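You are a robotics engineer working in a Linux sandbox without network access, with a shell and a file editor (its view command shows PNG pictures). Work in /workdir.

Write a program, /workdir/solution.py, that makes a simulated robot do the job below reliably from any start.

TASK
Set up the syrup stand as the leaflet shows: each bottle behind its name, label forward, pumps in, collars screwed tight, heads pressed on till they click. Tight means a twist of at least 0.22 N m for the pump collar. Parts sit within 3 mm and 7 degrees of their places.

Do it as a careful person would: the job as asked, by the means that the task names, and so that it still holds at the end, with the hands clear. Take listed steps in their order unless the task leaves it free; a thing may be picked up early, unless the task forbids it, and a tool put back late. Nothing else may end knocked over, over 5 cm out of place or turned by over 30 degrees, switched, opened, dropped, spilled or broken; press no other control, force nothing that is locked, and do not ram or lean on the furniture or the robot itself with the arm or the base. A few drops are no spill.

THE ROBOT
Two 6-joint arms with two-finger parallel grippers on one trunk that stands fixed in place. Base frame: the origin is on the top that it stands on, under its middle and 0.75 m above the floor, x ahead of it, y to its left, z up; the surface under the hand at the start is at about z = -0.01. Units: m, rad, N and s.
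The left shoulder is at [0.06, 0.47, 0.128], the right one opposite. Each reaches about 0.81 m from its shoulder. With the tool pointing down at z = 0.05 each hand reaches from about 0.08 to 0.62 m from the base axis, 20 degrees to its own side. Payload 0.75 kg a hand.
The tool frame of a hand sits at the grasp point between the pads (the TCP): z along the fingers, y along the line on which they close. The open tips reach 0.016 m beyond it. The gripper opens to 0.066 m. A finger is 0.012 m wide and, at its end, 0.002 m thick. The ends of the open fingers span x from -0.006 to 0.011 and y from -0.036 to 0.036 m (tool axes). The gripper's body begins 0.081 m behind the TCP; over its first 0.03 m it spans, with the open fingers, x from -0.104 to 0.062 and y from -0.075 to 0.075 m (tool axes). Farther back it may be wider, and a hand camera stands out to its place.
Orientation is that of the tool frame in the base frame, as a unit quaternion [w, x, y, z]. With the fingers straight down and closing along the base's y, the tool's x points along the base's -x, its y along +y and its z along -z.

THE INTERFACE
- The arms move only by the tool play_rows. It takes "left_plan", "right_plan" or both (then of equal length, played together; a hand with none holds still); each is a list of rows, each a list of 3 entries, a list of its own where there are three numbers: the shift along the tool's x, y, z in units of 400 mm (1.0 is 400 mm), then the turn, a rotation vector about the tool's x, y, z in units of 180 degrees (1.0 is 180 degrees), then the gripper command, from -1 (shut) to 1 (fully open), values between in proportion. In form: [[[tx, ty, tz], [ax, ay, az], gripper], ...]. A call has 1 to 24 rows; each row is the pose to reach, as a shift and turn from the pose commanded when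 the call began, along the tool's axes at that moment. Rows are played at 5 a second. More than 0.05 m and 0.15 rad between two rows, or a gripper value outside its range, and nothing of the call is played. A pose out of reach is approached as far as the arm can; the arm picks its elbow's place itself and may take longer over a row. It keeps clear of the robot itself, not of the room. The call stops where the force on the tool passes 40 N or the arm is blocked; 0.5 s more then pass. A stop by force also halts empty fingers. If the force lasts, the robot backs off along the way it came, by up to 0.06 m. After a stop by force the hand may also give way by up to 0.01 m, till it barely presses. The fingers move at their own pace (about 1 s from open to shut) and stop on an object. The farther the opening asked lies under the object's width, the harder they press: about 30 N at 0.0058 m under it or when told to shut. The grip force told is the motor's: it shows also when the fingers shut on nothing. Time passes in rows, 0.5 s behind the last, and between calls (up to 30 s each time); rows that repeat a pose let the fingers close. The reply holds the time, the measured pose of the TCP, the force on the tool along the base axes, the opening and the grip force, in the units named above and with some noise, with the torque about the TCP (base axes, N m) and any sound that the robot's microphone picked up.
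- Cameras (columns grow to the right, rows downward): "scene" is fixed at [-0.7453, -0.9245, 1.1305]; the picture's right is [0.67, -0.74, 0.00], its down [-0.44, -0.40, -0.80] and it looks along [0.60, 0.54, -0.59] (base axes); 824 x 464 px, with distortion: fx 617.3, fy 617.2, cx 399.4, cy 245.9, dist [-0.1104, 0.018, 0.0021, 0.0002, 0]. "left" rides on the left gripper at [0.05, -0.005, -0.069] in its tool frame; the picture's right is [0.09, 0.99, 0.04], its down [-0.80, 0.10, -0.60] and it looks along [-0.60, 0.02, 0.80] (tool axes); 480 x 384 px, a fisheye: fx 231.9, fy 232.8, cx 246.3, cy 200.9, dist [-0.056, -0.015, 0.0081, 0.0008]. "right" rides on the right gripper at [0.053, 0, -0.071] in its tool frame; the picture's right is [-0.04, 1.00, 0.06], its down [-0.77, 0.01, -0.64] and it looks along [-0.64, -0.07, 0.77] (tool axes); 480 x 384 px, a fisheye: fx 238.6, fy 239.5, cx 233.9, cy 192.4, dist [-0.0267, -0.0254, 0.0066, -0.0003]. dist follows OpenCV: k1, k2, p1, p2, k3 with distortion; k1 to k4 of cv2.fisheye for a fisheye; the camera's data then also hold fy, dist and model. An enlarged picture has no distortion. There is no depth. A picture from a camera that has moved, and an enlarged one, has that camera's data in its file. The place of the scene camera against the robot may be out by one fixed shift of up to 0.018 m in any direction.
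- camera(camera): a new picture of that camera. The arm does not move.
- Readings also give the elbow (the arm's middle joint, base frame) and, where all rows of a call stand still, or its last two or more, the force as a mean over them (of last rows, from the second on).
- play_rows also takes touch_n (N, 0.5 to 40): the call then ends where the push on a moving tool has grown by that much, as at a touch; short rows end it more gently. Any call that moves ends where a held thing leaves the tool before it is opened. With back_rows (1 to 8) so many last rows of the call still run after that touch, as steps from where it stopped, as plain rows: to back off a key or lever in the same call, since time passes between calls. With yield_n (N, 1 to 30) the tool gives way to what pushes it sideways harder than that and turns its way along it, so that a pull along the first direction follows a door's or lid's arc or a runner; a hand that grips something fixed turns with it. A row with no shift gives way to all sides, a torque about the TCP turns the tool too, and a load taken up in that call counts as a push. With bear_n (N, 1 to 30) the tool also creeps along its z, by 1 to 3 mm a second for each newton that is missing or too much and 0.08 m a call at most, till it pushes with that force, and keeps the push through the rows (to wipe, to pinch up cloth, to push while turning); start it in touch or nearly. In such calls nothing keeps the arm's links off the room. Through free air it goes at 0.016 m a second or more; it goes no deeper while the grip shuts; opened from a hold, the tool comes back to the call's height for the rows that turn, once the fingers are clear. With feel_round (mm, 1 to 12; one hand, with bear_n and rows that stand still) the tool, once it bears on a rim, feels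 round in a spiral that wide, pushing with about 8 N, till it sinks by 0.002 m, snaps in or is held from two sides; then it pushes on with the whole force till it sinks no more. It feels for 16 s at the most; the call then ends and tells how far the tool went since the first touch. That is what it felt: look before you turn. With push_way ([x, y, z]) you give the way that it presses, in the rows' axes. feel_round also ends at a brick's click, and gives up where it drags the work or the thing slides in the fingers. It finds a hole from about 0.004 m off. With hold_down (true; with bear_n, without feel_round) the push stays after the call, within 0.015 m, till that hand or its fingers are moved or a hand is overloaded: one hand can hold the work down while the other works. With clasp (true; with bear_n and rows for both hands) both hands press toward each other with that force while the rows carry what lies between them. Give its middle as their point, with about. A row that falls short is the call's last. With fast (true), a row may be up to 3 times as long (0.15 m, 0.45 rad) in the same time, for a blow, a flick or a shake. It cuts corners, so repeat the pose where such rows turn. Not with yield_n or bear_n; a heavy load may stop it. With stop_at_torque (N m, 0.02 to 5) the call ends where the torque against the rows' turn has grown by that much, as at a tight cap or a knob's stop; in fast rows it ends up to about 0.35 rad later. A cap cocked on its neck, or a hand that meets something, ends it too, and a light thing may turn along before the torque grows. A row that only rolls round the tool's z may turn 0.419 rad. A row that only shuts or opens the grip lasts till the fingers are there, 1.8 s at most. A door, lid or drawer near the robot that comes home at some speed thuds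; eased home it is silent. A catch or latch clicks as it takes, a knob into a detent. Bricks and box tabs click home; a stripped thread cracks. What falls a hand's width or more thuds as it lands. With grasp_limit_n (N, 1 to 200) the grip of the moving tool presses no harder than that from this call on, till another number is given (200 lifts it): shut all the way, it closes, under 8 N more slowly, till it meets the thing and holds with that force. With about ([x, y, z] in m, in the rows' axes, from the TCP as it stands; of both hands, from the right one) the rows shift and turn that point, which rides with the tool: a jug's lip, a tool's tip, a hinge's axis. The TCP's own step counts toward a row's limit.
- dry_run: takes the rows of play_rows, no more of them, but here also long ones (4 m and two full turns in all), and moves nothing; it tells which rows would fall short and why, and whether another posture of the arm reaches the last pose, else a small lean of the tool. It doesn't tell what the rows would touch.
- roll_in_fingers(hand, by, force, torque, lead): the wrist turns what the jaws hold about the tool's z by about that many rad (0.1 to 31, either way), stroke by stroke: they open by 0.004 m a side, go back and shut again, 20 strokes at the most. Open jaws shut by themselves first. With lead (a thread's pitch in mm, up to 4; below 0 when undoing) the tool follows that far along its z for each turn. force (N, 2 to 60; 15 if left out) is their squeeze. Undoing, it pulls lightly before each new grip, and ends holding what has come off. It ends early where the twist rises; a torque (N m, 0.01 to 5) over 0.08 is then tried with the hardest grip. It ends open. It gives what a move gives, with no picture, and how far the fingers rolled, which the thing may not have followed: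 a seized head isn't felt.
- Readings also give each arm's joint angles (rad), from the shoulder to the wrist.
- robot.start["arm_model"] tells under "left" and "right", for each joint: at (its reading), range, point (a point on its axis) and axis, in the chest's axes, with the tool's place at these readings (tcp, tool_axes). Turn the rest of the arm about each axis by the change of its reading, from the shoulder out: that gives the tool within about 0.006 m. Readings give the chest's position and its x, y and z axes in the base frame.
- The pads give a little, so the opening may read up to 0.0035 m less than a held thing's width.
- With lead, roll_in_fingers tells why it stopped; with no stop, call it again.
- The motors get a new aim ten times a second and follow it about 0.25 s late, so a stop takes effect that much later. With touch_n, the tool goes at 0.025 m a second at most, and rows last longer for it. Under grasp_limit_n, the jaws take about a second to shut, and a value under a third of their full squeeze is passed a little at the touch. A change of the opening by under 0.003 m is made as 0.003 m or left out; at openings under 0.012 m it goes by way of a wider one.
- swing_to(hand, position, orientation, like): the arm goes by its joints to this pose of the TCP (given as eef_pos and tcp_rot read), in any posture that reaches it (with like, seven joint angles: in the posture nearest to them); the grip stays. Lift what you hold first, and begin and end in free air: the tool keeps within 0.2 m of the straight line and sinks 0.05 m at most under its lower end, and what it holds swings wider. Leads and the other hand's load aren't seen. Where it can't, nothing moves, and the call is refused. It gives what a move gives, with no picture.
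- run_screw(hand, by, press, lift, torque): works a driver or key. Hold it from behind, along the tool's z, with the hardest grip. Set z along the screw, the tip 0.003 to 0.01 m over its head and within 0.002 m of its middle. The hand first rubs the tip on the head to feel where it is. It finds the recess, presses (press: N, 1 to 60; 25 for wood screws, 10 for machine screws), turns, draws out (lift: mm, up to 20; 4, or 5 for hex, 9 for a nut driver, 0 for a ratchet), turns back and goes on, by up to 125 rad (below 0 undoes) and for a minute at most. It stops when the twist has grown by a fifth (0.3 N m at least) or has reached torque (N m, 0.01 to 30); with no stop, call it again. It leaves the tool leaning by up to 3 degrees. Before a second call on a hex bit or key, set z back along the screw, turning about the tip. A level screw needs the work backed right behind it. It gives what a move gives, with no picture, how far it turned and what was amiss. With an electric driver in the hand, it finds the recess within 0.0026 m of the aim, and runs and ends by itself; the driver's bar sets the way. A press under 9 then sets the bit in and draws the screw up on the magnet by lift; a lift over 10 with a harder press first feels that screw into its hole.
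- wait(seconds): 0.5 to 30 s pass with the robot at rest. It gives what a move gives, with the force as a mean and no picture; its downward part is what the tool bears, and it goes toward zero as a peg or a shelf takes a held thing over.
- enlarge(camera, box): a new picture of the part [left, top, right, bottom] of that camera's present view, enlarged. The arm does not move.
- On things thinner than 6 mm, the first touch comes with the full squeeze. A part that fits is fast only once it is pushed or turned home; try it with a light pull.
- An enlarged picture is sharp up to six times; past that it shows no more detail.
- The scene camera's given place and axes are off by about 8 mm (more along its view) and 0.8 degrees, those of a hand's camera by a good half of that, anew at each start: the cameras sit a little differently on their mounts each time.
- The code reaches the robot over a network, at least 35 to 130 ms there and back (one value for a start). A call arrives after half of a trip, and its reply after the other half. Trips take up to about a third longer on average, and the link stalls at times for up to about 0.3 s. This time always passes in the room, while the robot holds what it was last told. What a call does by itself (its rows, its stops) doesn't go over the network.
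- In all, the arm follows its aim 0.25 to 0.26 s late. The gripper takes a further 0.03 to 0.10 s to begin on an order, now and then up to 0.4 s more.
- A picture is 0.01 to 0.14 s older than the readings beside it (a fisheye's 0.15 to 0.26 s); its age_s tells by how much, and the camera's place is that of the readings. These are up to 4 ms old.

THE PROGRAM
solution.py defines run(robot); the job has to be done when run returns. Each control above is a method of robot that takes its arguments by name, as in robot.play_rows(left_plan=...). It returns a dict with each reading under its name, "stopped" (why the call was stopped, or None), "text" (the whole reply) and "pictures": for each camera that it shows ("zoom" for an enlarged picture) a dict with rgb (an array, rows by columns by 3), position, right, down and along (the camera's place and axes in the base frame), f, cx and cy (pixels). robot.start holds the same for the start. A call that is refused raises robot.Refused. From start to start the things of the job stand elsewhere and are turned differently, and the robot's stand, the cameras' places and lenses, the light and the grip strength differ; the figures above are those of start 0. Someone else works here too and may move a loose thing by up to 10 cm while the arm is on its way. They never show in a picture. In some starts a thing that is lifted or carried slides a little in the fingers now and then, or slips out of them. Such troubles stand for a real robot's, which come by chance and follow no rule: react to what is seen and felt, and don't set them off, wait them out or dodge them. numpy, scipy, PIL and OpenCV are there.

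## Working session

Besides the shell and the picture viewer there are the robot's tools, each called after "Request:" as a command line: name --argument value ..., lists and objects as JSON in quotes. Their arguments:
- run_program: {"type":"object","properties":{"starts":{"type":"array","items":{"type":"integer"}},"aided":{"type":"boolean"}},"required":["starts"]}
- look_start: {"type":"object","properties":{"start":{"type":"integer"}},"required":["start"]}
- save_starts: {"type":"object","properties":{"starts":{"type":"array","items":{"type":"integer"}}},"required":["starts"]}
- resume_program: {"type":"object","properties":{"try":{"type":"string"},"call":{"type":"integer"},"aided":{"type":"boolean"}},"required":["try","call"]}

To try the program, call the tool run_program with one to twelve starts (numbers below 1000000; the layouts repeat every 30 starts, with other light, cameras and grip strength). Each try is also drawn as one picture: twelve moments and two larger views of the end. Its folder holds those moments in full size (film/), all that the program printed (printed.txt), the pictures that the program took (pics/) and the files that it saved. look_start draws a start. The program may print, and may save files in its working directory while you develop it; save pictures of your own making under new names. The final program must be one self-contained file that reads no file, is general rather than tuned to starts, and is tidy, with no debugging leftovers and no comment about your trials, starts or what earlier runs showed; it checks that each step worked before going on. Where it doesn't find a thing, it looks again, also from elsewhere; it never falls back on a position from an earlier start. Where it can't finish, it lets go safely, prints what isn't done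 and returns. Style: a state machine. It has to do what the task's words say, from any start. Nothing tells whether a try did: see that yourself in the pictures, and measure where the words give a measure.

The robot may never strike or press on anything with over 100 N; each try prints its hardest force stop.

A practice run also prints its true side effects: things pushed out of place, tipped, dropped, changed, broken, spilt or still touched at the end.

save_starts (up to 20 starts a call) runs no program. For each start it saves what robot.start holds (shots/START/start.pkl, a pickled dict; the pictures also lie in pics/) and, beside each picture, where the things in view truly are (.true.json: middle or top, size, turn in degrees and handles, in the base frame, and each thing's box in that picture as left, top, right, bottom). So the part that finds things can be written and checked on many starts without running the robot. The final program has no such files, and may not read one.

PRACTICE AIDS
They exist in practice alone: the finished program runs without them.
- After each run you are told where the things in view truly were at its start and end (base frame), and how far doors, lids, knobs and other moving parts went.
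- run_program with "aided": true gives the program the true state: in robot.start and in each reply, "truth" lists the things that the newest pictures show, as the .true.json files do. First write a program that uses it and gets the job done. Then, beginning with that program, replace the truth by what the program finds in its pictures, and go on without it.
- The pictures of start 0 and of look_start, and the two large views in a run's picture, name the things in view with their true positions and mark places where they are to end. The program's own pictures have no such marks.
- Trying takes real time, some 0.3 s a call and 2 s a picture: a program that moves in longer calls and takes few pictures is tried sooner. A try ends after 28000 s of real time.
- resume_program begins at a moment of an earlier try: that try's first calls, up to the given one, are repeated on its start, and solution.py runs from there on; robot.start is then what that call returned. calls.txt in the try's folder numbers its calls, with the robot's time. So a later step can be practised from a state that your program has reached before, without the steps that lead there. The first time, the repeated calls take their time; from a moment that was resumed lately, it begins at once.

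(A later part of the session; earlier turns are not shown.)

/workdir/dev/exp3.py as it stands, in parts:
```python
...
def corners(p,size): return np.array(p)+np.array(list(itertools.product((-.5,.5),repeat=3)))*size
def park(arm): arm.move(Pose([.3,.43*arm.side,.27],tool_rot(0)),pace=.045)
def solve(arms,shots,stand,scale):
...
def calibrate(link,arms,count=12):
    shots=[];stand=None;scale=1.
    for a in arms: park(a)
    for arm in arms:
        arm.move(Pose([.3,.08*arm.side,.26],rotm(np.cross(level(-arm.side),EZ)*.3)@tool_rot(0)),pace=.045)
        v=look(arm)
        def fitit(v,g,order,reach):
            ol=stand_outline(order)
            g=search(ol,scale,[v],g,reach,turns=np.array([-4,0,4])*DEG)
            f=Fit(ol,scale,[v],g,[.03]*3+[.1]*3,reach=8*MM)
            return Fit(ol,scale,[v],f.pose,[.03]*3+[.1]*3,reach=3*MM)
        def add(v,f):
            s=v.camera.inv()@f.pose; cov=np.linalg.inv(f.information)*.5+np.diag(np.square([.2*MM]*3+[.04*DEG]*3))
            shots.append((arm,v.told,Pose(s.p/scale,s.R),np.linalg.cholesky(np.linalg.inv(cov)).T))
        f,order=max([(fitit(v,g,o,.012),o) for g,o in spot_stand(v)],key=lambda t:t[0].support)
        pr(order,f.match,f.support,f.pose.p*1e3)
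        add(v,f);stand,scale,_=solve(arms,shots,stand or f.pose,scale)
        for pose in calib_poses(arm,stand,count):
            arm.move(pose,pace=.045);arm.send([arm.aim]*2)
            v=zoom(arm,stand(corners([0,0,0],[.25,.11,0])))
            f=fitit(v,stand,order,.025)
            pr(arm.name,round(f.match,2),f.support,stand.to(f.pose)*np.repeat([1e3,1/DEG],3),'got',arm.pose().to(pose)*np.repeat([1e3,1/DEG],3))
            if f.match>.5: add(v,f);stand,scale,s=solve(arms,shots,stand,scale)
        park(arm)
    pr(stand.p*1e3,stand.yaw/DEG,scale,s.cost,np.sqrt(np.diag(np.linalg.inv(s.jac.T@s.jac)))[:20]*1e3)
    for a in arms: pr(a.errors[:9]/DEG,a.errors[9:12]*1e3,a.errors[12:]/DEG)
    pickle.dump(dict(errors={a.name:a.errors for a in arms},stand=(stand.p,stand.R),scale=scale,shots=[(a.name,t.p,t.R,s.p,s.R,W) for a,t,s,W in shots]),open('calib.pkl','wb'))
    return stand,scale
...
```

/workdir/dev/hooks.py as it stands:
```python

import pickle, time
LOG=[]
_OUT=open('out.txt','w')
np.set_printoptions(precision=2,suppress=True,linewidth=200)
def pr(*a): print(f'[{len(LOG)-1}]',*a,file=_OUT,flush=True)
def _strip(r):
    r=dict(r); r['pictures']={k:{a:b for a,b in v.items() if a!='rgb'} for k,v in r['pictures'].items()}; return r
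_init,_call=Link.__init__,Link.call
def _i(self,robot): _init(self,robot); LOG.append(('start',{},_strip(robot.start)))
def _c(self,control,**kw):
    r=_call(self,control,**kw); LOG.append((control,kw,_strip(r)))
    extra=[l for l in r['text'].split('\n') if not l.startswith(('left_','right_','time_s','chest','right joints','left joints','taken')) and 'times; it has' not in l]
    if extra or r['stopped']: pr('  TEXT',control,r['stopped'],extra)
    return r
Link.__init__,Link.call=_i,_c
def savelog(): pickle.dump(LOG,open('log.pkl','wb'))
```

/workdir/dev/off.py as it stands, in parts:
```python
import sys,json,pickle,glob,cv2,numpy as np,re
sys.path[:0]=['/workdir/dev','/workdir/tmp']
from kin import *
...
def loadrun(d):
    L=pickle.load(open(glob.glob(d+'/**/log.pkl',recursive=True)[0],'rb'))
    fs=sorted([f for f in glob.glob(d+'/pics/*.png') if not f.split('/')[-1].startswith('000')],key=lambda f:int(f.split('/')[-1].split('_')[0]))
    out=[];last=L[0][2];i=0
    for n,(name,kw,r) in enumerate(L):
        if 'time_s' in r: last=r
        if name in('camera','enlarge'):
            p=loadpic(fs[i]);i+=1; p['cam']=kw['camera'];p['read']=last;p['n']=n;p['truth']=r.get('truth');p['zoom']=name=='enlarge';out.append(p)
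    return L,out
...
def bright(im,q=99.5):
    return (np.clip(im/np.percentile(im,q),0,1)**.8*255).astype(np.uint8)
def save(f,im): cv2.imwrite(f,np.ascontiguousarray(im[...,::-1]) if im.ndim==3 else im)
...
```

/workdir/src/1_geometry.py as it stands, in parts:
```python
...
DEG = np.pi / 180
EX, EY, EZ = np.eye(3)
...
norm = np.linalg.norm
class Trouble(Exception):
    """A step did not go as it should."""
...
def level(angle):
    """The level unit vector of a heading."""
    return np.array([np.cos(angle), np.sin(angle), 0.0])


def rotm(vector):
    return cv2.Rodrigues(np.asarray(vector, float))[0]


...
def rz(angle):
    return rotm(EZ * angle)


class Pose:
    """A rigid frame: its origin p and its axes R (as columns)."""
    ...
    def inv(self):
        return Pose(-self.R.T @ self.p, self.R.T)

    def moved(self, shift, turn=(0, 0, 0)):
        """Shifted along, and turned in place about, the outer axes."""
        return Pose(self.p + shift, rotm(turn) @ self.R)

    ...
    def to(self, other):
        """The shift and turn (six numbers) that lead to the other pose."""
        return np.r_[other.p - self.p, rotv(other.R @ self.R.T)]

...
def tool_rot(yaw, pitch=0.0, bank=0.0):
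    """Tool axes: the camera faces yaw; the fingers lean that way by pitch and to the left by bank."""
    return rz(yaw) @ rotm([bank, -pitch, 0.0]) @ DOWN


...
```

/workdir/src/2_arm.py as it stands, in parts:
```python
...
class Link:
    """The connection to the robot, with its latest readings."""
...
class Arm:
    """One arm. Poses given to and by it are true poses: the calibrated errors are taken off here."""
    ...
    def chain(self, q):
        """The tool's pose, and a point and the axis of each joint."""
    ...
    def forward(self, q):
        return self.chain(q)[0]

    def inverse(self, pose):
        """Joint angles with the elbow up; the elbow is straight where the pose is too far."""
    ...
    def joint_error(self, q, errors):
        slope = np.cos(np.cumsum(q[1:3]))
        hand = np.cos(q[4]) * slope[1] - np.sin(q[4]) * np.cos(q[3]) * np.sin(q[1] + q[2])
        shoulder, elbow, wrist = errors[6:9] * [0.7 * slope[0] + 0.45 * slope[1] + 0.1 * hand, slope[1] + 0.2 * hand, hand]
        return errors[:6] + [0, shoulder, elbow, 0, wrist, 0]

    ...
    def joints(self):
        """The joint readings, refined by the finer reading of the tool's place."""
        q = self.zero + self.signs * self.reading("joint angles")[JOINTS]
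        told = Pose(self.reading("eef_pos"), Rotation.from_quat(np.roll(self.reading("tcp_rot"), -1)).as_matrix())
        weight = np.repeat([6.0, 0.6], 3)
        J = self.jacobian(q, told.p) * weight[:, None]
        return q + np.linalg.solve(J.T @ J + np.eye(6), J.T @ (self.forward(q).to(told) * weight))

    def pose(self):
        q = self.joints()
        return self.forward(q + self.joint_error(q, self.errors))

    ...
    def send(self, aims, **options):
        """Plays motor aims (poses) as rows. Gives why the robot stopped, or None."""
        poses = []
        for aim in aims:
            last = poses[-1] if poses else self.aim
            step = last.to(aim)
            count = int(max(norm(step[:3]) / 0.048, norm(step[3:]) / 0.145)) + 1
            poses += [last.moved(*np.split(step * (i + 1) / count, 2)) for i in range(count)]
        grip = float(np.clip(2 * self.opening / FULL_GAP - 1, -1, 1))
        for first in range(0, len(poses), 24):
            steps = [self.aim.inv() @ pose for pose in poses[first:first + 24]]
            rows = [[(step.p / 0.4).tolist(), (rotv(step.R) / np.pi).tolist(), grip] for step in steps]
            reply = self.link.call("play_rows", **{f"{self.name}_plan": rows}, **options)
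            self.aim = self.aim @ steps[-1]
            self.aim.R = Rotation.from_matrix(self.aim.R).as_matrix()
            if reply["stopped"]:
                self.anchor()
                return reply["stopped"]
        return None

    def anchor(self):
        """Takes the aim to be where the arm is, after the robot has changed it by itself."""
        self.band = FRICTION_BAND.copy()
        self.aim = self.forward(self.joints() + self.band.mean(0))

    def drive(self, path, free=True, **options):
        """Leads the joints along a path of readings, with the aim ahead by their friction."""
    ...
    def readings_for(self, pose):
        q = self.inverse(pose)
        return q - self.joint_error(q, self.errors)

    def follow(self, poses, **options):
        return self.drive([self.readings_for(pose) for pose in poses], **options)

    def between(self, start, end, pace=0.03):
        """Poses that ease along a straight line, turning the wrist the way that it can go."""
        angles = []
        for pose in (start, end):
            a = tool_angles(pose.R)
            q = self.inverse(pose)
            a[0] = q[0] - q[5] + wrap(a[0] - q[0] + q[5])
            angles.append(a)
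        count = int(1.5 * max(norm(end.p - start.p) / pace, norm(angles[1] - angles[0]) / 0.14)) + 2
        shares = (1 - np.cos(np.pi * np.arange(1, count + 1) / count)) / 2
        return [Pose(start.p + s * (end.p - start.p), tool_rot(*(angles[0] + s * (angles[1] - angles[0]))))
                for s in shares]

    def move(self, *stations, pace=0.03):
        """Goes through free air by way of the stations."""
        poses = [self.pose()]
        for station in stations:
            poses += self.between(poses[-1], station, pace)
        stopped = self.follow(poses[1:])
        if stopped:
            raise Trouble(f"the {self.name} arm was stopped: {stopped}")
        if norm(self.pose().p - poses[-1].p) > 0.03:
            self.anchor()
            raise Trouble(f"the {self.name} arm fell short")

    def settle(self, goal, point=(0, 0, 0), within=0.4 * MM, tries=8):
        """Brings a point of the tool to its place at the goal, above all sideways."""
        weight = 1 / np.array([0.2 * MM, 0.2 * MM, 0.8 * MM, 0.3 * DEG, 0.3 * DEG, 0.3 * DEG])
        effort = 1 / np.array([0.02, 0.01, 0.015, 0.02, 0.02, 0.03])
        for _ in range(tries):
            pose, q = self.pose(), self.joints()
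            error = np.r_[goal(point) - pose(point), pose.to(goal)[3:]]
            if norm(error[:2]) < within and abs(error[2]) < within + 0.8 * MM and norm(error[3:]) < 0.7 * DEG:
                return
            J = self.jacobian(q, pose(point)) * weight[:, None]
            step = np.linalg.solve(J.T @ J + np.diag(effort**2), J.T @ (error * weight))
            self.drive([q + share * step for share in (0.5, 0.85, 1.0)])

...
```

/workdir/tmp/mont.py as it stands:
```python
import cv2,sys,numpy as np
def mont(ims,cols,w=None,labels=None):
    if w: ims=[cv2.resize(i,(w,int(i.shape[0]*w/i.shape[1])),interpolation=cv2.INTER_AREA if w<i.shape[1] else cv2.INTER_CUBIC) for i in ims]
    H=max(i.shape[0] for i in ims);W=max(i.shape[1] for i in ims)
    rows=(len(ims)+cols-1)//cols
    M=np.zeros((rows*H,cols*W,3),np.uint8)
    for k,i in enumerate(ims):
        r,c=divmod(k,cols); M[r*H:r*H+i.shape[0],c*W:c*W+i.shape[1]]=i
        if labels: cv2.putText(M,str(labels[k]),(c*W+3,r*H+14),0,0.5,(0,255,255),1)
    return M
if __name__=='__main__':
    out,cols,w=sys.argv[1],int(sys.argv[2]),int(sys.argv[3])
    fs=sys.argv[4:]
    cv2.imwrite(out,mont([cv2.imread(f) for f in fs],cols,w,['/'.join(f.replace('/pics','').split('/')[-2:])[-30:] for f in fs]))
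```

View /workdir/tmp/a.png

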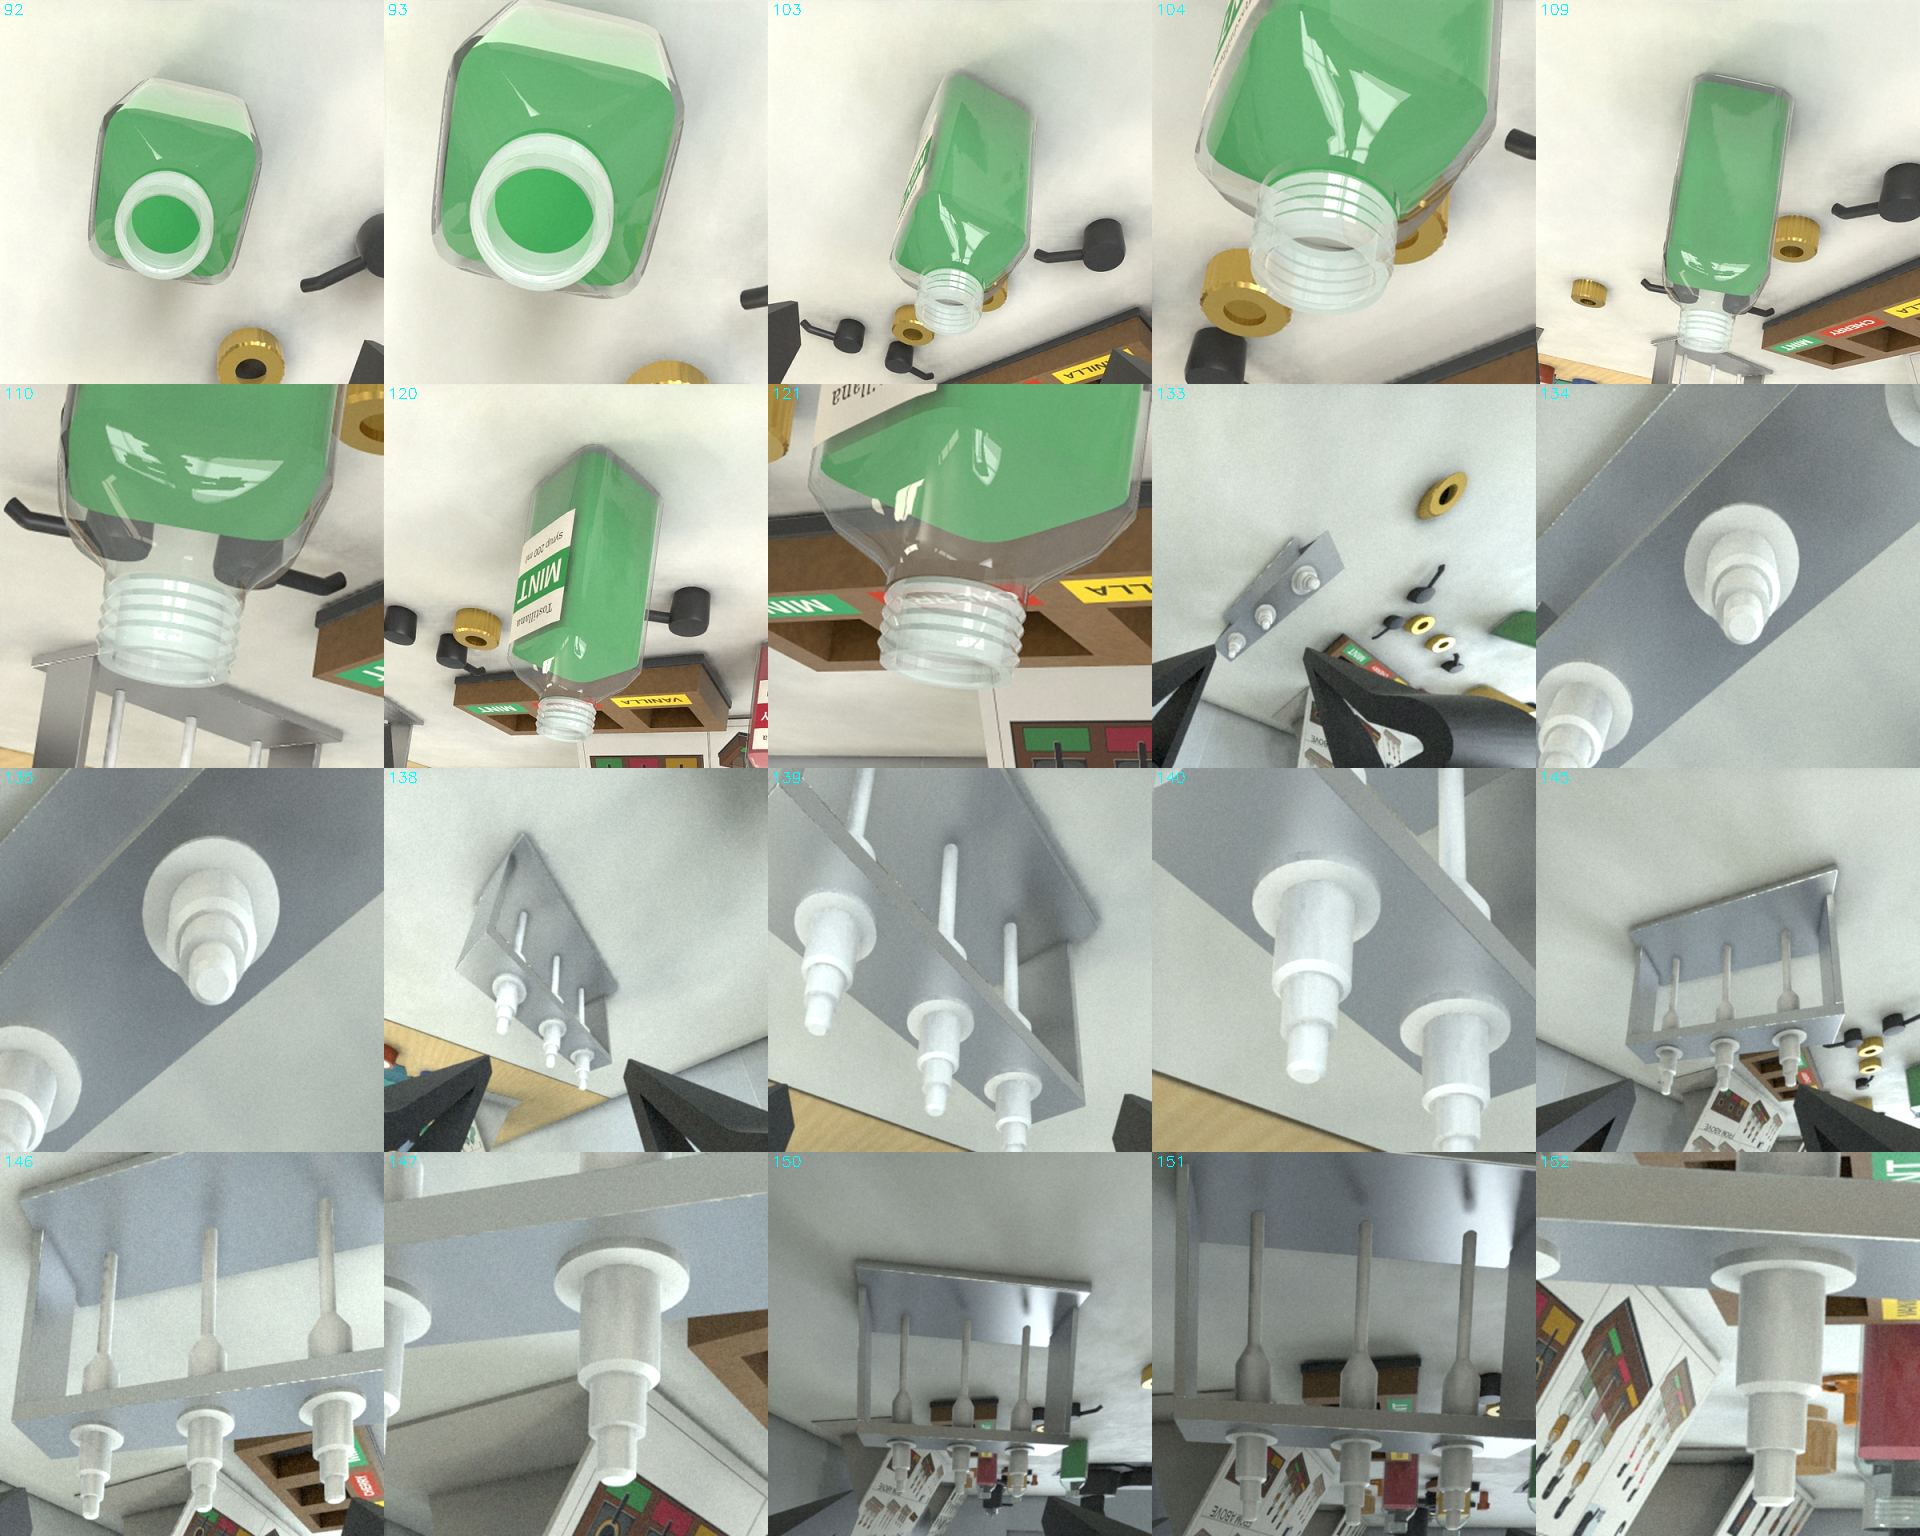

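View /workdir/tmp/b.png

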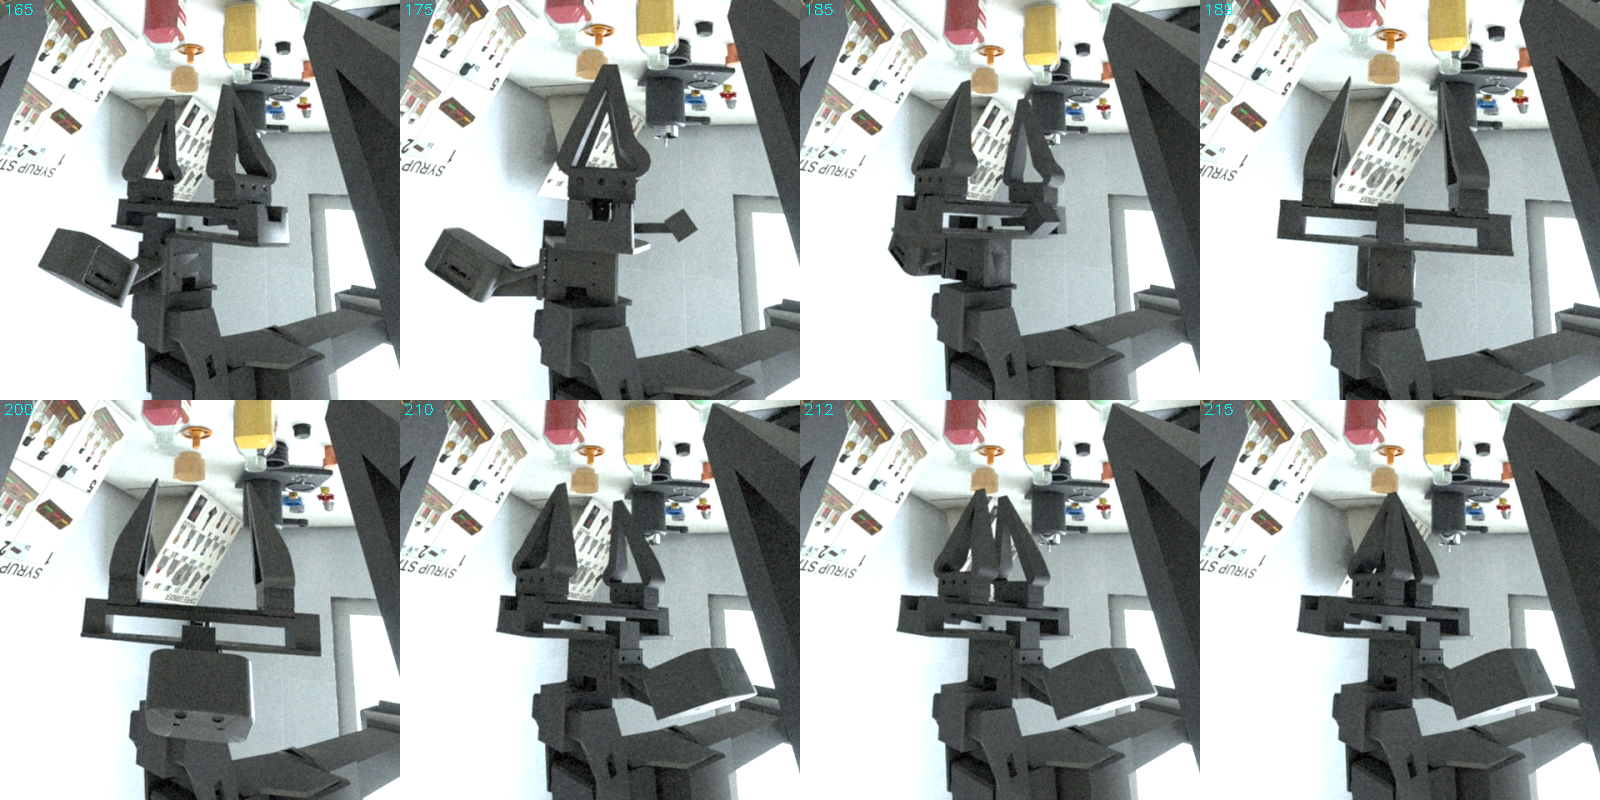

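Request:
run_program --starts '[18,20,27]' --aided true

```text
start 18: the program crashed; ended at 325 s after 197 calls; force stops 0; side effects: none; picture: runs/009_start18/film.png
truly, at the start (base frame, m): vanilla syrup bottle middle [0.16, 0.012, 0.049], turned -105.0 degrees; syrup pump middle [0.486, -0.428, 0.075], turned 58.0 degrees; cherry syrup bottle middle [0.359, 0.033, 0.049], turned -64.0 degrees; syrup pump middle [0.537, -0.437, 0.075], turned 179.0 degrees; mint syrup bottle middle [0.25, 0.154, 0.049], turned -48.0 degrees; syrup pump middle [0.589, -0.445, 0.075], turned -52.0 degrees; pump collar middle [0.212, -0.162, -0.001], turned -70.0 degrees; pump head middle [0.243, -0.249, 0.002], turned -20.0 degrees; pump collar middle [0.318, -0.095, -0.001], turned -103.0 degrees; pump head middle [0.301, -0.15, 0.002], turned -96.0 degrees; pump collar middle [0.334, -0.206, -0.001], turned 157.0 degrees; pump head middle [0.321, -0.367, 0.002], turned -69.0 degrees; bean hopper middle [0.388, 0.404, 0.017], turned -86.0 degrees; coffee grinder base middle [0.318, 0.561, 0.065], turned -112.0 degrees; rubber bellows middle [0.265, 0.387, 0.01], turned -82.0 degrees; finger guard middle [0.382, 0.287, 0.006], turned -64.0 degrees
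truly, at the end (base frame, m): vanilla syrup bottle middle [0.16, 0.012, 0.049], turned -105.0 degrees; syrup pump middle [0.486, -0.428, 0.075], turned 58.0 degrees; cherry syrup bottle middle [0.359, 0.033, 0.049], turned -64.0 degrees; syrup pump middle [0.537, -0.437, 0.075], turned 179.0 degrees; mint syrup bottle middle [0.25, 0.154, 0.049], turned -48.0 degrees; syrup pump middle [0.589, -0.445, 0.075], turned -52.0 degrees; pump collar middle [0.212, -0.162, -0.001], turned -70.0 degrees; pump head middle [0.243, -0.249, 0.002], turned -20.0 degrees; pump collar middle [0.318, -0.095, -0.001], turned -103.0 degrees; pump head middle [0.301, -0.15, 0.002], turned -96.0 degrees; pump collar middle [0.334, -0.206, -0.001], turned 157.0 degrees; pump head middle [0.321, -0.367, 0.002], turned -69.0 degrees; syrup stand middle [0.419, -0.135, 0.007], turned -79.0 degrees; rubber bellows middle [0.265, 0.387, 0.01], turned -82.0 degrees; bean hopper middle [0.388, 0.404, 0.017], turned -86.0 degrees; coffee grinder base middle [0.318, 0.561, 0.065], turned -112.0 degrees
Traceback (most recent call last):
  File "solution.py", line 666, in run
    stand,k=calibrate(link,arms,32); return
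            ~~~~~~~~~^^^^^^^^^^^^^^
  File "solution.py", line 653, in calibrate
    arm.move(pose,pace=.045);arm.send([arm.aim]*2)
    ~~~~~~~~^^^^^^^^^^^^^^^^
  File "solution.py", line 310, in move
    raise Trouble(f"the {self.name} arm fell short")
<run_path>.Trouble: the right arm fell short

start 20: the program crashed; ended at 9 s after 4 calls; force stops 0; side effects: none; picture: runs/009_start20/film.png
truly, at the start (base frame, m): vanilla syrup bottle middle [0.313, 0.145, 0.052], turned -22.0 degrees; syrup pump middle [0.149, -0.303, 0.078], turned -66.0 degrees; cherry syrup bottle middle [0.211, 0.228, 0.052], turned -94.0 degrees; syrup pump middle [0.197, -0.328, 0.078], turned 7.0 degrees; mint syrup bottle middle [0.313, 0.224, 0.052], turned -98.0 degrees; syrup pump middle [0.245, -0.352, 0.078], turned 84.0 degrees; pump collar middle [0.161, 0.167, 0.001], turned 80.0 degrees; pump head middle [0.097, 0.094, 0.003], turned 3.0 degrees; pump collar middle [0.109, -0.057, 0.001], turned -100.0 degrees; pump head middle [0.174, -0.231, 0.003], turned -83.0 degrees; pump collar middle [0.163, 0.092, 0.001], turned -76.0 degrees; pump head middle [0.108, -0.165, 0.003], turned -148.0 degrees; syrup stand leaflet middle [0.485, 0.067, 0.125], turned -102.0 degrees; syrup stand middle [0.249, -0.033, 0.008], turned -96.0 degrees; pump holder middle [0.197, -0.328, 0.051], turned -27.0 degrees; finger guard middle [0.389, 0.389, 0.006], turned -145.0 degrees
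truly, at the end (base frame, m): vanilla syrup bottle middle [0.313, 0.145, 0.052], turned -22.0 degrees; syrup pump middle [0.149, -0.303, 0.078], turned -66.0 degrees; cherry syrup bottle middle [0.211, 0.228, 0.052], turned -94.0 degrees; syrup pump middle [0.197, -0.328, 0.078], turned 7.0 degrees; mint syrup bottle middle [0.313, 0.224, 0.052], turned -98.0 degrees; syrup pump middle [0.245, -0.352, 0.078], turned 84.0 degrees; pump collar middle [0.161, 0.167, 0.001], turned 80.0 degrees; pump head middle [0.097, 0.094, 0.003], turned 3.0 degrees; pump collar middle [0.109, -0.057, 0.001], turned -100.0 degrees; pump head middle [0.174, -0.231, 0.003], turned -83.0 degrees; pump collar middle [0.163, 0.092, 0.001], turned -76.0 degrees; pump head middle [0.108, -0.165, 0.003], turned -148.0 degrees; syrup stand leaflet middle [0.485, 0.067, 0.125], turned -102.0 degrees; pump holder middle [0.197, -0.328, 0.051], turned -27.0 degrees; syrup stand middle [0.249, -0.033, 0.008], turned -96.0 degrees; wooden hopper lid middle [0.293, 0.403, 0.002], turned -57.0 degrees
Traceback (most recent call last):
  File "solution.py", line 666, in run
    stand,k=calibrate(link,arms,32); return
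            ~~~~~~~~~^^^^^^^^^^^^^^
  File "solution.py", line 649, in calibrate
    f,order=max([(fitit(v,g,o,.012),o) for g,o in spot_stand(v)],key=lambda t:t[0].support)
            ~~~^^^^^^^^^^^^^^^^^^^^^^^^^^^^^^^^^^^^^^^^^^^^^^^^^^^^^^^^^^^^^^^^^^^^^^^^^^^^
ValueError: max() iterable argument is empty

start 27: the program crashed; ended at 166 s after 107 calls; force stops 0; side effects: none; picture: runs/009_start27/film.png
truly, at the start (base frame, m): vanilla syrup bottle middle [0.31, 0.031, 0.056], turned -89.0 degrees; syrup pump middle [0.322, -0.466, 0.083], turned 135.0 degrees; cherry syrup bottle middle [0.36, 0.144, 0.056], turned 103.0 degrees; syrup pump middle [0.376, -0.464, 0.083], turned -159.0 degrees; mint syrup bottle middle [0.455, 0.081, 0.056], turned -68.0 degrees; syrup pump middle [0.43, -0.461, 0.083], turned -5.0 degrees; pump collar middle [0.202, -0.153, 0.004], turned -52.0 degrees; pump head middle [0.287, -0.257, 0.006], turned -107.0 degrees; pump collar middle [0.289, -0.084, 0.004], turned -133.0 degrees; pump head middle [0.292, -0.316, 0.006], turned -81.0 degrees; pump collar middle [0.263, -0.147, 0.004], turned -81.0 degrees; pump head middle [0.445, -0.33, 0.006], turned -89.0 degrees; coffee grinder base middle [0.304, 0.53, 0.073], turned -82.0 degrees; bean hopper middle [0.373, 0.408, 0.022], turned -96.0 degrees; pump holder middle [0.376, -0.464, 0.055], turned 3.0 degrees; rubber bellows middle [0.274, 0.397, 0.013], turned -95.0 degrees
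truly, at the end (base frame, m): vanilla syrup bottle middle [0.31, 0.031, 0.056], turned -89.0 degrees; syrup pump middle [0.322, -0.466, 0.083], turned 135.0 degrees; cherry syrup bottle middle [0.36, 0.144, 0.056], turned 103.0 degrees; syrup pump middle [0.376, -0.464, 0.083], turned -159.0 degrees; mint syrup bottle middle [0.455, 0.081, 0.056], turned -68.0 degrees; syrup pump middle [0.43, -0.461, 0.083], turned -5.0 degrees; pump collar middle [0.202, -0.153, 0.004], turned -52.0 degrees; pump head middle [0.287, -0.257, 0.006], turned -107.0 degrees; pump collar middle [0.289, -0.084, 0.004], turned -133.0 degrees; pump head middle [0.292, -0.316, 0.006], turned -81.0 degrees; pump collar middle [0.263, -0.147, 0.004], turned -81.0 degrees; pump head middle [0.445, -0.33, 0.006], turned -89.0 degrees; coffee grinder base middle [0.304, 0.53, 0.073], turned -82.0 degrees; bean hopper middle [0.373, 0.408, 0.022], turned -96.0 degrees; rubber bellows middle [0.274, 0.397, 0.013], turned -95.0 degrees; syrup stand middle [0.426, -0.144, 0.012], turned -83.0 degrees
Traceback (most recent call last):
  File "solution.py", line 666, in run
    stand,k=calibrate(link,arms,32); return
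            ~~~~~~~~~^^^^^^^^^^^^^^
  File "solution.py", line 653, in calibrate
    arm.move(pose,pace=.045);arm.send([arm.aim]*2)
    ~~~~~~~~^^^^^^^^^^^^^^^^
  File "solution.py", line 310, in move
    raise Trouble(f"the {self.name} arm fell short")
<run_path>.Trouble: the right arm fell short
```

```bash
cd /workdir; for d in runs/009*; do tail -n 3 $(find $d -name out.txt) | cut -c1-120; done; find runs/009_start18 -name '*.pkl'
cat > dev/sol.py <<'E'
import sys,glob,pickle,json,types
sys.path[:0]=['/workdir/dev','/workdir/tmp']
from off import loadrun,loadpic,bright,save,grid,mont
for _f in sorted(glob.glob('/workdir/src/[0-9]*.py')): exec(compile(open(_f).read(),_f,'exec'))
np.set_printoptions(suppress=True,linewidth=220,precision=2)
U6=np.repeat([1e3,1/DEG],3)
def fake(L):
    st=dict(L[0][2]);link=Link(types.SimpleNamespace(start=st,Refused=Exception))
    return link,{h:Arm(link,h) for h in('left','right')}
def lastlog(run): return pickle.load(open(run+'/log.pkl','rb'))
E
cat > dev/study5.py <<'E'
from sol import *
for run in sys.argv[1:]:
    L=lastlog(run);link,A=fake(L);c=pickle.load(open(run+'/calib.pkl','rb'))
    t=[t for _,_,r in L for t in r.get('truth') or [] if t['name']=='syrup stand'][0];print(run,t['centre'],t['size'],t['yaw'],t['foot_top_z'],c['stand'][0]*1e3,c['scale'])
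    for h in A:
        a=A[h];S=[(a.inverse(Pose(tp,tR)@a.told_mount.inv()),Pose(sp,sR),W) for n,tp,tR,sp,sR,W in c['shots'] if n==h]
        Q=np.array([s[0] for s in S]);sg=np.tanh(np.diff(Q,axis=0,prepend=Q[:1])/.02);Qm=Q.mean(0);L0=list(a.lengths)
        groups=dict(off=6,mount=6,stand=4,k=1,grav=3,tilt=2,gain=6,back=6,len=2,f=1,g5=2,sin=12)
        sp=dict(off=.05,mount=[.005]*3+[.006]*3,stand=.02,k=.03,grav=.02,tilt=.01,gain=.02,back=.01,len=.003,f=.01,g5=.02,sin=.01)
        for use in(['grav'],['grav','tilt'],['grav','gain'],['grav','back'],['grav','len'],['grav','f'],['grav','g5'],['grav','g5','tilt','len','f','back','gain']):
            names=['off','mount','stand','k']+use;idx=np.cumsum([0]+[groups[n] for n in names]);SP=np.concatenate([np.ones(groups[n])*sp[n] for n in names])
            def res(x,raw=False):
                g={n:np.zeros(m) for n,m in groups.items()};g.update({n:x[idx[i]:idx[i+1]] for i,n in enumerate(names)})
                st=Pose(np.r_[t['centre'][:2],t['foot_top_z'][1]]+g['stand'][:3],rotm([*g['tilt'],0])@rz(t['yaw']*DEG+g['stand'][3]));o=[]
                a.lengths=[0,L0[1]+g['len'][0],L0[2]+g['len'][1],0,0,L0[5]];M=a.told_mount.moved(g['mount'][:3],g['mount'][3:])
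                for i,(q,seen,W) in enumerate(S):
                    if i==0: continue
                    dq=a.joint_error(q,np.r_[g['off'],g['grav']])+g['gain']*(q-Qm)+g['back']*sg[i]
                    if 'g5' in use:
                        T,_,ax=a.chain(q);dq[3]+=g['g5'][0]*np.cross(T.R[:,2],-EZ)@ax[3];dq[5]+=g['g5'][1]*np.cross(-T.R[:,0],-EZ)@ax[5]
                    e=(a.forward(q+dq)@M@Pose(seen.p*(1+g['k'][0])*[1,1,1+g['f'][0]],seen.R)).to(st);o.append(e if raw else W@e)
                return np.array(o) if raw else np.r_[np.ravel(o),x/SP]
            s=least_squares(res,np.zeros(idx[-1]),x_scale=.01,max_nfev=4);x=s.x;g={n:x[idx[i]:idx[i+1]] for i,n in enumerate(names)}
            print(' ',h[0],round(s.cost),res(x,True).std(0)*U6,'st',(g['stand'][:3]*1e3).round(1),'k%.3f'%(1+g['k'][0]),'mz%.1f'%(g['mount'][2]*1e3),*[f'{n}{(g[n]*1e3).round(1)}' for n in use])
E
cd dev; python3 study5.py ../runs/009_start18 ../runs/009_start20 > ../tmp/o1 & python3 study5.py ../runs/009_start27 > ../tmp/o2; wait; cat ../tmp/o1 ../tmp/o2
```

```text
[193] right 0.98 306 [-0.01 -0.04 -0.23  0.03  0.   -0.01] got [ 1.18  0.34  1.35  0.42 -0.66  0.01]
[196] right 1.0 295 [-0.25  0.37 -0.05 -0.    0.05 -0.01] got [-3.44  0.29 -0.45  0.06  0.82  0.33]
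[197]   TEXT play_rows None ['right hand out of reach, approached as far as the arm can: row 8 (row 8: joint 6 at its en
[104] ('vanilla', 'cherry', 'mint') 0.8263665594855305 257 [ 439.84 -132.29   20.77]
[106]   TEXT play_rows None ['right hand out of reach, approached as far as the arm can: row 2 (row 2: joint 5 at its en
[107]   TEXT play_rows None ['right hand out of reach, approached as far as the arm can: row 2 (row 2: joint 5 at its en
runs/009_start18/log.pklTraceback (most recent call last):
  File "/workdir/dev/study5.py", line 3, in <module>
    L=lastlog(run);link,A=fake(L);c=pickle.load(open(run+'/calib.pkl','rb'))
                                                ~~~~^^^^^^^^^^^^^^^^^^^^^^^
FileNotFoundError: [Errno 2] No such file or directory: '../runs/009_start27/calib.pkl'
Traceback (most recent call last):
  File "/workdir/dev/study5.py", line 3, in <module>
    L=lastlog(run);link,A=fake(L);c=pickle.load(open(run+'/calib.pkl','rb'))
                                                ~~~~^^^^^^^^^^^^^^^^^^^^^^^
FileNotFoundError: [Errno 2] No such file or directory: '../runs/009_start18/calib.pkl'
```

```bash
cd /workdir && grep -h TEXT runs/009*/out.txt | cut -c1-600; cd dev; python3 -c "
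from sol import *
for run,ns in(('../runs/009_start18',(195,197)),('../runs/009_start27',(103,105,106,107))):
    L=lastlog(run);link,A=fake(L);a=A['right'];print(a.limits)
    for n in ns:
        if 'time_s' in L[n][2]: link.readings=L[n][2];print(n,a.joints(),a.pose().p)
L,P=loadrun('../runs/009_start20');save('../tmp/a.png',bright(P[0]['rgb']))
"
```

```text
[197]   TEXT play_rows None ['right hand out of reach, approached as far as the arm can: row 8 (row 8: joint 6 at its end (1 is at the shoulder); short by 0.011 m and 0.087 rad)']
[106]   TEXT play_rows None ['right hand out of reach, approached as far as the arm can: row 2 (row 2: joint 5 at its end (1 is at the shoulder); short by 0.003 m and 0.14 rad)']
[107]   TEXT play_rows None ['right hand out of reach, approached as far as the arm can: row 2 (row 2: joint 5 at its end (1 is at the shoulder); short by 0.004 m and 0.07 rad)']
[[-3.05 -3.19 -0.16 -3.05 -1.83 -3.05]
 [ 3.05 -0.15  2.91  3.05  2.2   3.06]]
195 [ 1.24 -1.07  1.   -0.57  1.54  2.9 ] [ 0.31 -0.07  0.25]
197 [ 1.07 -1.15  1.09 -0.31  1.57  3.06] [ 0.32 -0.12  0.23]
[[-3.05 -3.19 -0.16 -3.05 -1.83 -3.05]
 [ 3.05 -0.15  2.91  3.05  2.2   3.06]]
103 [ 1.02 -1.22  1.12 -0.01  1.39  1.03] [ 0.3  -0.08  0.26]
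105 [ 0.93 -0.91  0.75  0.3   2.14 -0.94] [ 0.26 -0.12  0.24]
106 [ 0.96 -0.89  0.73  0.24  2.19 -1.07] [ 0.26 -0.12  0.24]
107 [ 0.97 -0.89  0.73  0.22  2.19 -1.1 ] [ 0.26 -0.12  0.24]
```

View /workdir/tmp/a.png

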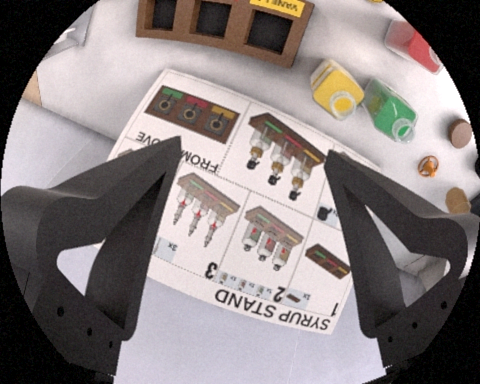

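```bash
cd /workdir && python3 - <<'E'
s=open('src/2_arm.py').read()
old=s[s.index('    def move(self'):s.index('    def settle(')]
new='''    def move(self, *stations, pace=0.03):
        """Goes through free air on straight lines by way of the stations."""
        poses = [self.pose()]
        for station in stations:
            poses += self.between(poses[-1], station, pace)
        self.insist(self.follow(poses[1:]))

    def swing(self, goal):
        """Goes through free air by the joints."""
        start, end = self.joints(), self.readings_for(goal)
        count = int(1.4 * max(norm(self.pose().p - goal.p) / 0.045, abs(end - start).max() / 0.14)) + 2
        self.insist(self.drive([start + share * (end - start) for share in eased(count)]))

    def insist(self, stopped):
        if stopped:
            raise Trouble(f"the {self.name} arm was stopped: {stopped}")

'''
s=s.replace(old,new)
s=s.replace('''        shares = (1 - np.cos(np.pi * np.arange(1, count + 1) / count)) / 2
''','').replace("for s in shares]","for s in eased(count)]")
s=s.replace('''            if reply["stopped"]:
                self.anchor()
                return reply["stopped"]''','''            if reply["stopped"] or "out of reach" in reply["text"]:
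                self.anchor()
                return reply["stopped"] or "out of reach"''')
open('src/2_arm.py','w').write(s)
s=open('src/1_geometry.py').read()
s=s.replace('''def rotm(''','''def eased(count):
    """Shares of a way that begin and end slowly."""
    return (1 - np.cos(np.pi * np.arange(1, count + 1) / count)) / 2


def rotm(''')
open('src/1_geometry.py','w').write(s)
s=open('dev/exp3.py').read()
s=s.replace("arm.move(Pose([.3,.43*arm.side,.27],tool_rot(0)),pace=.045)","arm.swing(Pose([.3,.43*arm.side,.27],tool_rot(0)))").replace("arm.move(pose,pace=.045)","arm.swing(pose)")
s=s.replace("arm.move(Pose([.3,.08*arm.side,.26],rotm(np.cross(level(-arm.side),EZ)*.3)@tool_rot(0)),pace=.045)","arm.swing(Pose([.23,.1*arm.side,.27],rotm(np.cross(level(-1.5*arm.side),EZ)*.3)@tool_rot(0)))")
open('dev/exp3.py','w').write(s)
E
cat src/[1-4]*.py dev/hooks.py dev/exp3.py > solution.py
```

```text
(no output)
```

Request:
run_program --starts '[20,28]' --aided true

```text
start 20: the program ran to its end; ended at 356 s after 203 calls; force stops 0; side effects: none; picture: runs/010_start20/film.png
truly, at the start (base frame, m): vanilla syrup bottle middle [0.313, 0.145, 0.052], turned -22.0 degrees; syrup pump middle [0.149, -0.303, 0.078], turned -66.0 degrees; cherry syrup bottle middle [0.211, 0.228, 0.052], turned -94.0 degrees; syrup pump middle [0.197, -0.328, 0.078], turned 7.0 degrees; mint syrup bottle middle [0.313, 0.224, 0.052], turned -98.0 degrees; syrup pump middle [0.245, -0.352, 0.078], turned 84.0 degrees; pump collar middle [0.161, 0.167, 0.001], turned 80.0 degrees; pump head middle [0.097, 0.094, 0.003], turned 3.0 degrees; pump collar middle [0.109, -0.057, 0.001], turned -100.0 degrees; pump head middle [0.174, -0.231, 0.003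], turned -83.0 degrees; pump collar middle [0.163, 0.092, 0.001], turned -76.0 degrees; pump head middle [0.108, -0.165, 0.003], turned -148.0 degrees; syrup stand leaflet middle [0.485, 0.067, 0.125], turned -102.0 degrees; syrup stand middle [0.249, -0.033, 0.008], turned -96.0 degrees; pump holder middle [0.197, -0.328, 0.051], turned -27.0 degrees; finger guard middle [0.389, 0.389, 0.006], turned -145.0 degrees
truly, at the end (base frame, m): vanilla syrup bottle middle [0.313, 0.145, 0.052], turned -22.0 degrees; syrup pump middle [0.149, -0.303, 0.078], turned -66.0 degrees; cherry syrup bottle middle [0.211, 0.228, 0.052], turned -94.0 degrees; syrup pump middle [0.197, -0.328, 0.078], turned 7.0 degrees; mint syrup bottle middle [0.313, 0.224, 0.052], turned -98.0 degrees; syrup pump middle [0.245, -0.352, 0.078], turned 84.0 degrees; pump collar middle [0.161, 0.167, 0.001], turned 80.0 degrees; pump head middle [0.097, 0.094, 0.003], turned 3.0 degrees; pump collar middle [0.109, -0.057, 0.001], turned -100.0 degrees; pump head middle [0.174, -0.231, 0.003], turned -83.0 degrees; pump collar middle [0.163, 0.092, 0.001], turned -76.0 degrees; pump head middle [0.108, -0.165, 0.003], turned -148.0 degrees; wooden hopper lid middle [0.293, 0.403, 0.002], turned -57.0 degrees; pump holder middle [0.197, -0.328, 0.051], turned -27.0 degrees; rubber bellows middle [0.314, 0.529, 0.008], turned -103.0 degrees; finger guard middle [0.389, 0.389, 0.006], turned -145.0 degrees

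start 28: the program crashed; ended at 6 s after 4 calls; force stops 0; side effects: none; picture: runs/010_start28/film.png
truly, at the start (base frame, m): vanilla syrup bottle middle [0.264, 0.029, 0.057], turned -142.0 degrees; syrup pump middle [0.348, -0.446, 0.083], turned -98.0 degrees; cherry syrup bottle middle [0.403, 0.232, 0.057], turned -120.0 degrees; syrup pump middle [0.401, -0.437, 0.083], turned -18.0 degrees; mint syrup bottle middle [0.431, 0.054, 0.057], turned -97.0 degrees; syrup pump middle [0.454, -0.428, 0.083], turned 116.0 degrees; pump collar middle [0.248, -0.105, 0.005], turned -116.0 degrees; pump head middle [0.345, -0.236, 0.007], turned -68.0 degrees; pump collar middle [0.312, -0.061, 0.005], turned -72.0 degrees; pump head middle [0.402, -0.349, 0.007], turned -89.0 degrees; pump collar middle [0.265, -0.172, 0.005], turned -78.0 degrees; pump head middle [0.23, -0.356, 0.007], turned -53.0 degrees; pump holder middle [0.401, -0.437, 0.056], turned 10.0 degrees; coffee grinder base middle [0.355, 0.539, 0.077], turned -54.0 degrees; bean hopper middle [0.396, 0.413, 0.022], turned -129.0 degrees; rubber bellows middle [0.294, 0.379, 0.013], turned -83.0 degrees
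truly, at the end (base frame, m): vanilla syrup bottle middle [0.264, 0.029, 0.057], turned -142.0 degrees; syrup pump middle [0.348, -0.446, 0.083], turned -98.0 degrees; cherry syrup bottle middle [0.403, 0.232, 0.057], turned -120.0 degrees; syrup pump middle [0.401, -0.437, 0.083], turned -18.0 degrees; mint syrup bottle middle [0.431, 0.054, 0.057], turned -97.0 degrees; syrup pump middle [0.454, -0.428, 0.083], turned 116.0 degrees; pump collar middle [0.248, -0.105, 0.005], turned -116.0 degrees; pump head middle [0.345, -0.236, 0.007], turned -68.0 degrees; pump collar middle [0.312, -0.061, 0.005], turned -72.0 degrees; pump head middle [0.402, -0.349, 0.007], turned -89.0 degrees; pump collar middle [0.265, -0.172, 0.005], turned -78.0 degrees; pump head middle [0.23, -0.356, 0.007], turned -53.0 degrees; pump holder middle [0.401, -0.437, 0.056], turned 10.0 degrees; wooden hopper lid middle [0.289, 0.265, 0.007], turned -124.0 degrees; timer knob middle [0.237, 0.327, 0.006], turned -48.0 degrees; finger guard middle [0.355, 0.307, 0.011], turned -41.0 degrees
Traceback (most recent call last):
  File "solution.py", line 675, in run
    stand,k=calibrate(link,arms,32); return
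            ~~~~~~~~~^^^^^^^^^^^^^^
  File "solution.py", line 658, in calibrate
    f,order=max([(fitit(v,g,o,.012),o) for g,o in spot_stand(v)],key=lambda t:t[0].support)
            ~~~^^^^^^^^^^^^^^^^^^^^^^^^^^^^^^^^^^^^^^^^^^^^^^^^^^^^^^^^^^^^^^^^^^^^^^^^^^^^
ValueError: max() iterable argument is empty
```

```bash
cd /workdir/dev; grep -h TEXT ../runs/010*/out.txt; python3 study5.py ../runs/010_start20 > ../tmp/o1 & python3 study5.py ../runs/010_start28 > ../tmp/o2; wait; cat ../tmp/o1 ../tmp/o2
```

```text
../runs/010_start20 [0.249, -0.033, 0.008] [0.25, 0.104, 0.031] -96.0 [-0.008, 0.024] [245.84 -35.62  24.15] 1.0305992287849912
  l 82 [0.14 0.2  0.2  0.07 0.12 0.03] st [-0.7  0.2  1.3] k1.030 mz-3.6 grav[ 0.9  0.9 -0.1]
  l 74 [0.14 0.2  0.21 0.07 0.11 0.03] st [0.3 0.8 0.3] k1.030 mz-3.7 grav[ 0.6 -0.6 -0. ] tilt[2.2 0.5]
  l 73 [0.15 0.2  0.2  0.07 0.11 0.03] st [0.  1.1 2.2] k1.028 mz-3.9 grav[-4.  -1.2 -2.7] gain[ 0.4  1.6 -1.3  1.3 -1.7 -0.1]
  l 78 [0.13 0.19 0.2  0.07 0.12 0.03] st [-0.2  0.6  1.6] k1.029 mz-3.7 grav[ 0.9  0.1 -0.5] back[ 0.2 -0.  -0.1  0.2 -0.1 -0.2]
  l 78 [0.13 0.2  0.19 0.07 0.12 0.03] st [-4.8  4.9  2.4] k1.019 mz-5.3 grav[ 0.9  1.8 -0.3] len[-3.3 -3.3]
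  l 82 [0.14 0.2  0.2  0.07 0.12 0.03] st [-0.8  0.2  1.3] k1.029 mz-3.7 grav[ 1.   1.1 -0.1] f[0.9]
  l 77 [0.15 0.21 0.2  0.07 0.12 0.03] st [0.  0.5 1.8] k1.030 mz-4.0 grav[ 0.  -1.  -0.8] g5[-1.5 -0. ]
  l 64 [0.12 0.19 0.19 0.06 0.11 0.03] st [-1.9  6.7  0.2] k1.019 mz-5.1 grav[-1.8  2.6  1.7] g5[0.9 0.8] tilt[3.9 1.3] len[-3.3 -3.1] f[-0.2] back[ 0.1 -0.  -0.1  0.1 -0.1 -0. ] gain[ 0.3  2.6 -0.1 -0.7  0.7 -0.2]
  r 4166 [1.12 2.05 1.82 0.4  0.66 0.26] st [-4.3 -4.4  1. ] k1.021 mz-3.8 grav[-0.4 -3.9  2.3]
  r 4054 [1.11 2.04 1.81 0.4  0.66 0.25] st [-4.7 -3.8  2.3] k1.021 mz-3.9 grav[-0.9 -4.3  2.5] tilt[5.  4.5]
  r 3885 [1.13 1.96 1.76 0.38 0.65 0.25] st [-2.5 -7.9  1.3] k1.016 mz-5.6 grav[-7.2  0.8 14.5] gain[-8.  -1.  -9.5 -2.4  4.2 -0.5]
  r 3798 [1.04 1.91 1.73 0.38 0.69 0.19] st [-4.  -4.6  1.8] k1.021 mz-4.1 grav[-2.5 -5.4  8.7] back[ 0.6  0.9  0.8  1.   2.6 -4.5]
  r 4001 [1.07 2.   1.74 0.4  0.66 0.26] st [ -8.6 -14.9   3.4] k1.003 mz-9.4 grav[-0.6 -3.8  2.9] len[-7.6 -7.5]
  r 4158 [1.11 2.06 1.81 0.4  0.66 0.26] st [-4.3 -4.5  1. ] k1.020 mz-4.6 grav[-0.3 -4.2  2.3] f[4.]
  r 4146 [1.11 2.06 1.82 0.4  0.65 0.26] st [-4.1 -4.5  0.2] k1.021 mz-3.4 grav[ 0.7 -3.3  4. ] g5[ 2.5 -0.4]
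  r 3387 [1.06 1.77 1.62 0.37 0.68 0.16] st [ -8.9 -16.1   4. ] k0.998 mz-8.6 grav[-5.1  0.8 19. ] g5[0.1 1. ] tilt[3.4 4.3] len[-8.4 -7.8] f[-4.4] back[ 1.1  1.3  1.2  1.7  2.6 -4.6] gain[-7.4 -1.5 -5.3 -2.9  3.9 -0.6]Traceback (most recent call last):
  File "/workdir/dev/study5.py", line 3, in <module>
    L=lastlog(run);link,A=fake(L);c=pickle.load(open(run+'/calib.pkl','rb'))
                                                ~~~~^^^^^^^^^^^^^^^^^^^^^^^
FileNotFoundError: [Errno 2] No such file or directory: '../runs/010_start28/calib.pkl'
```

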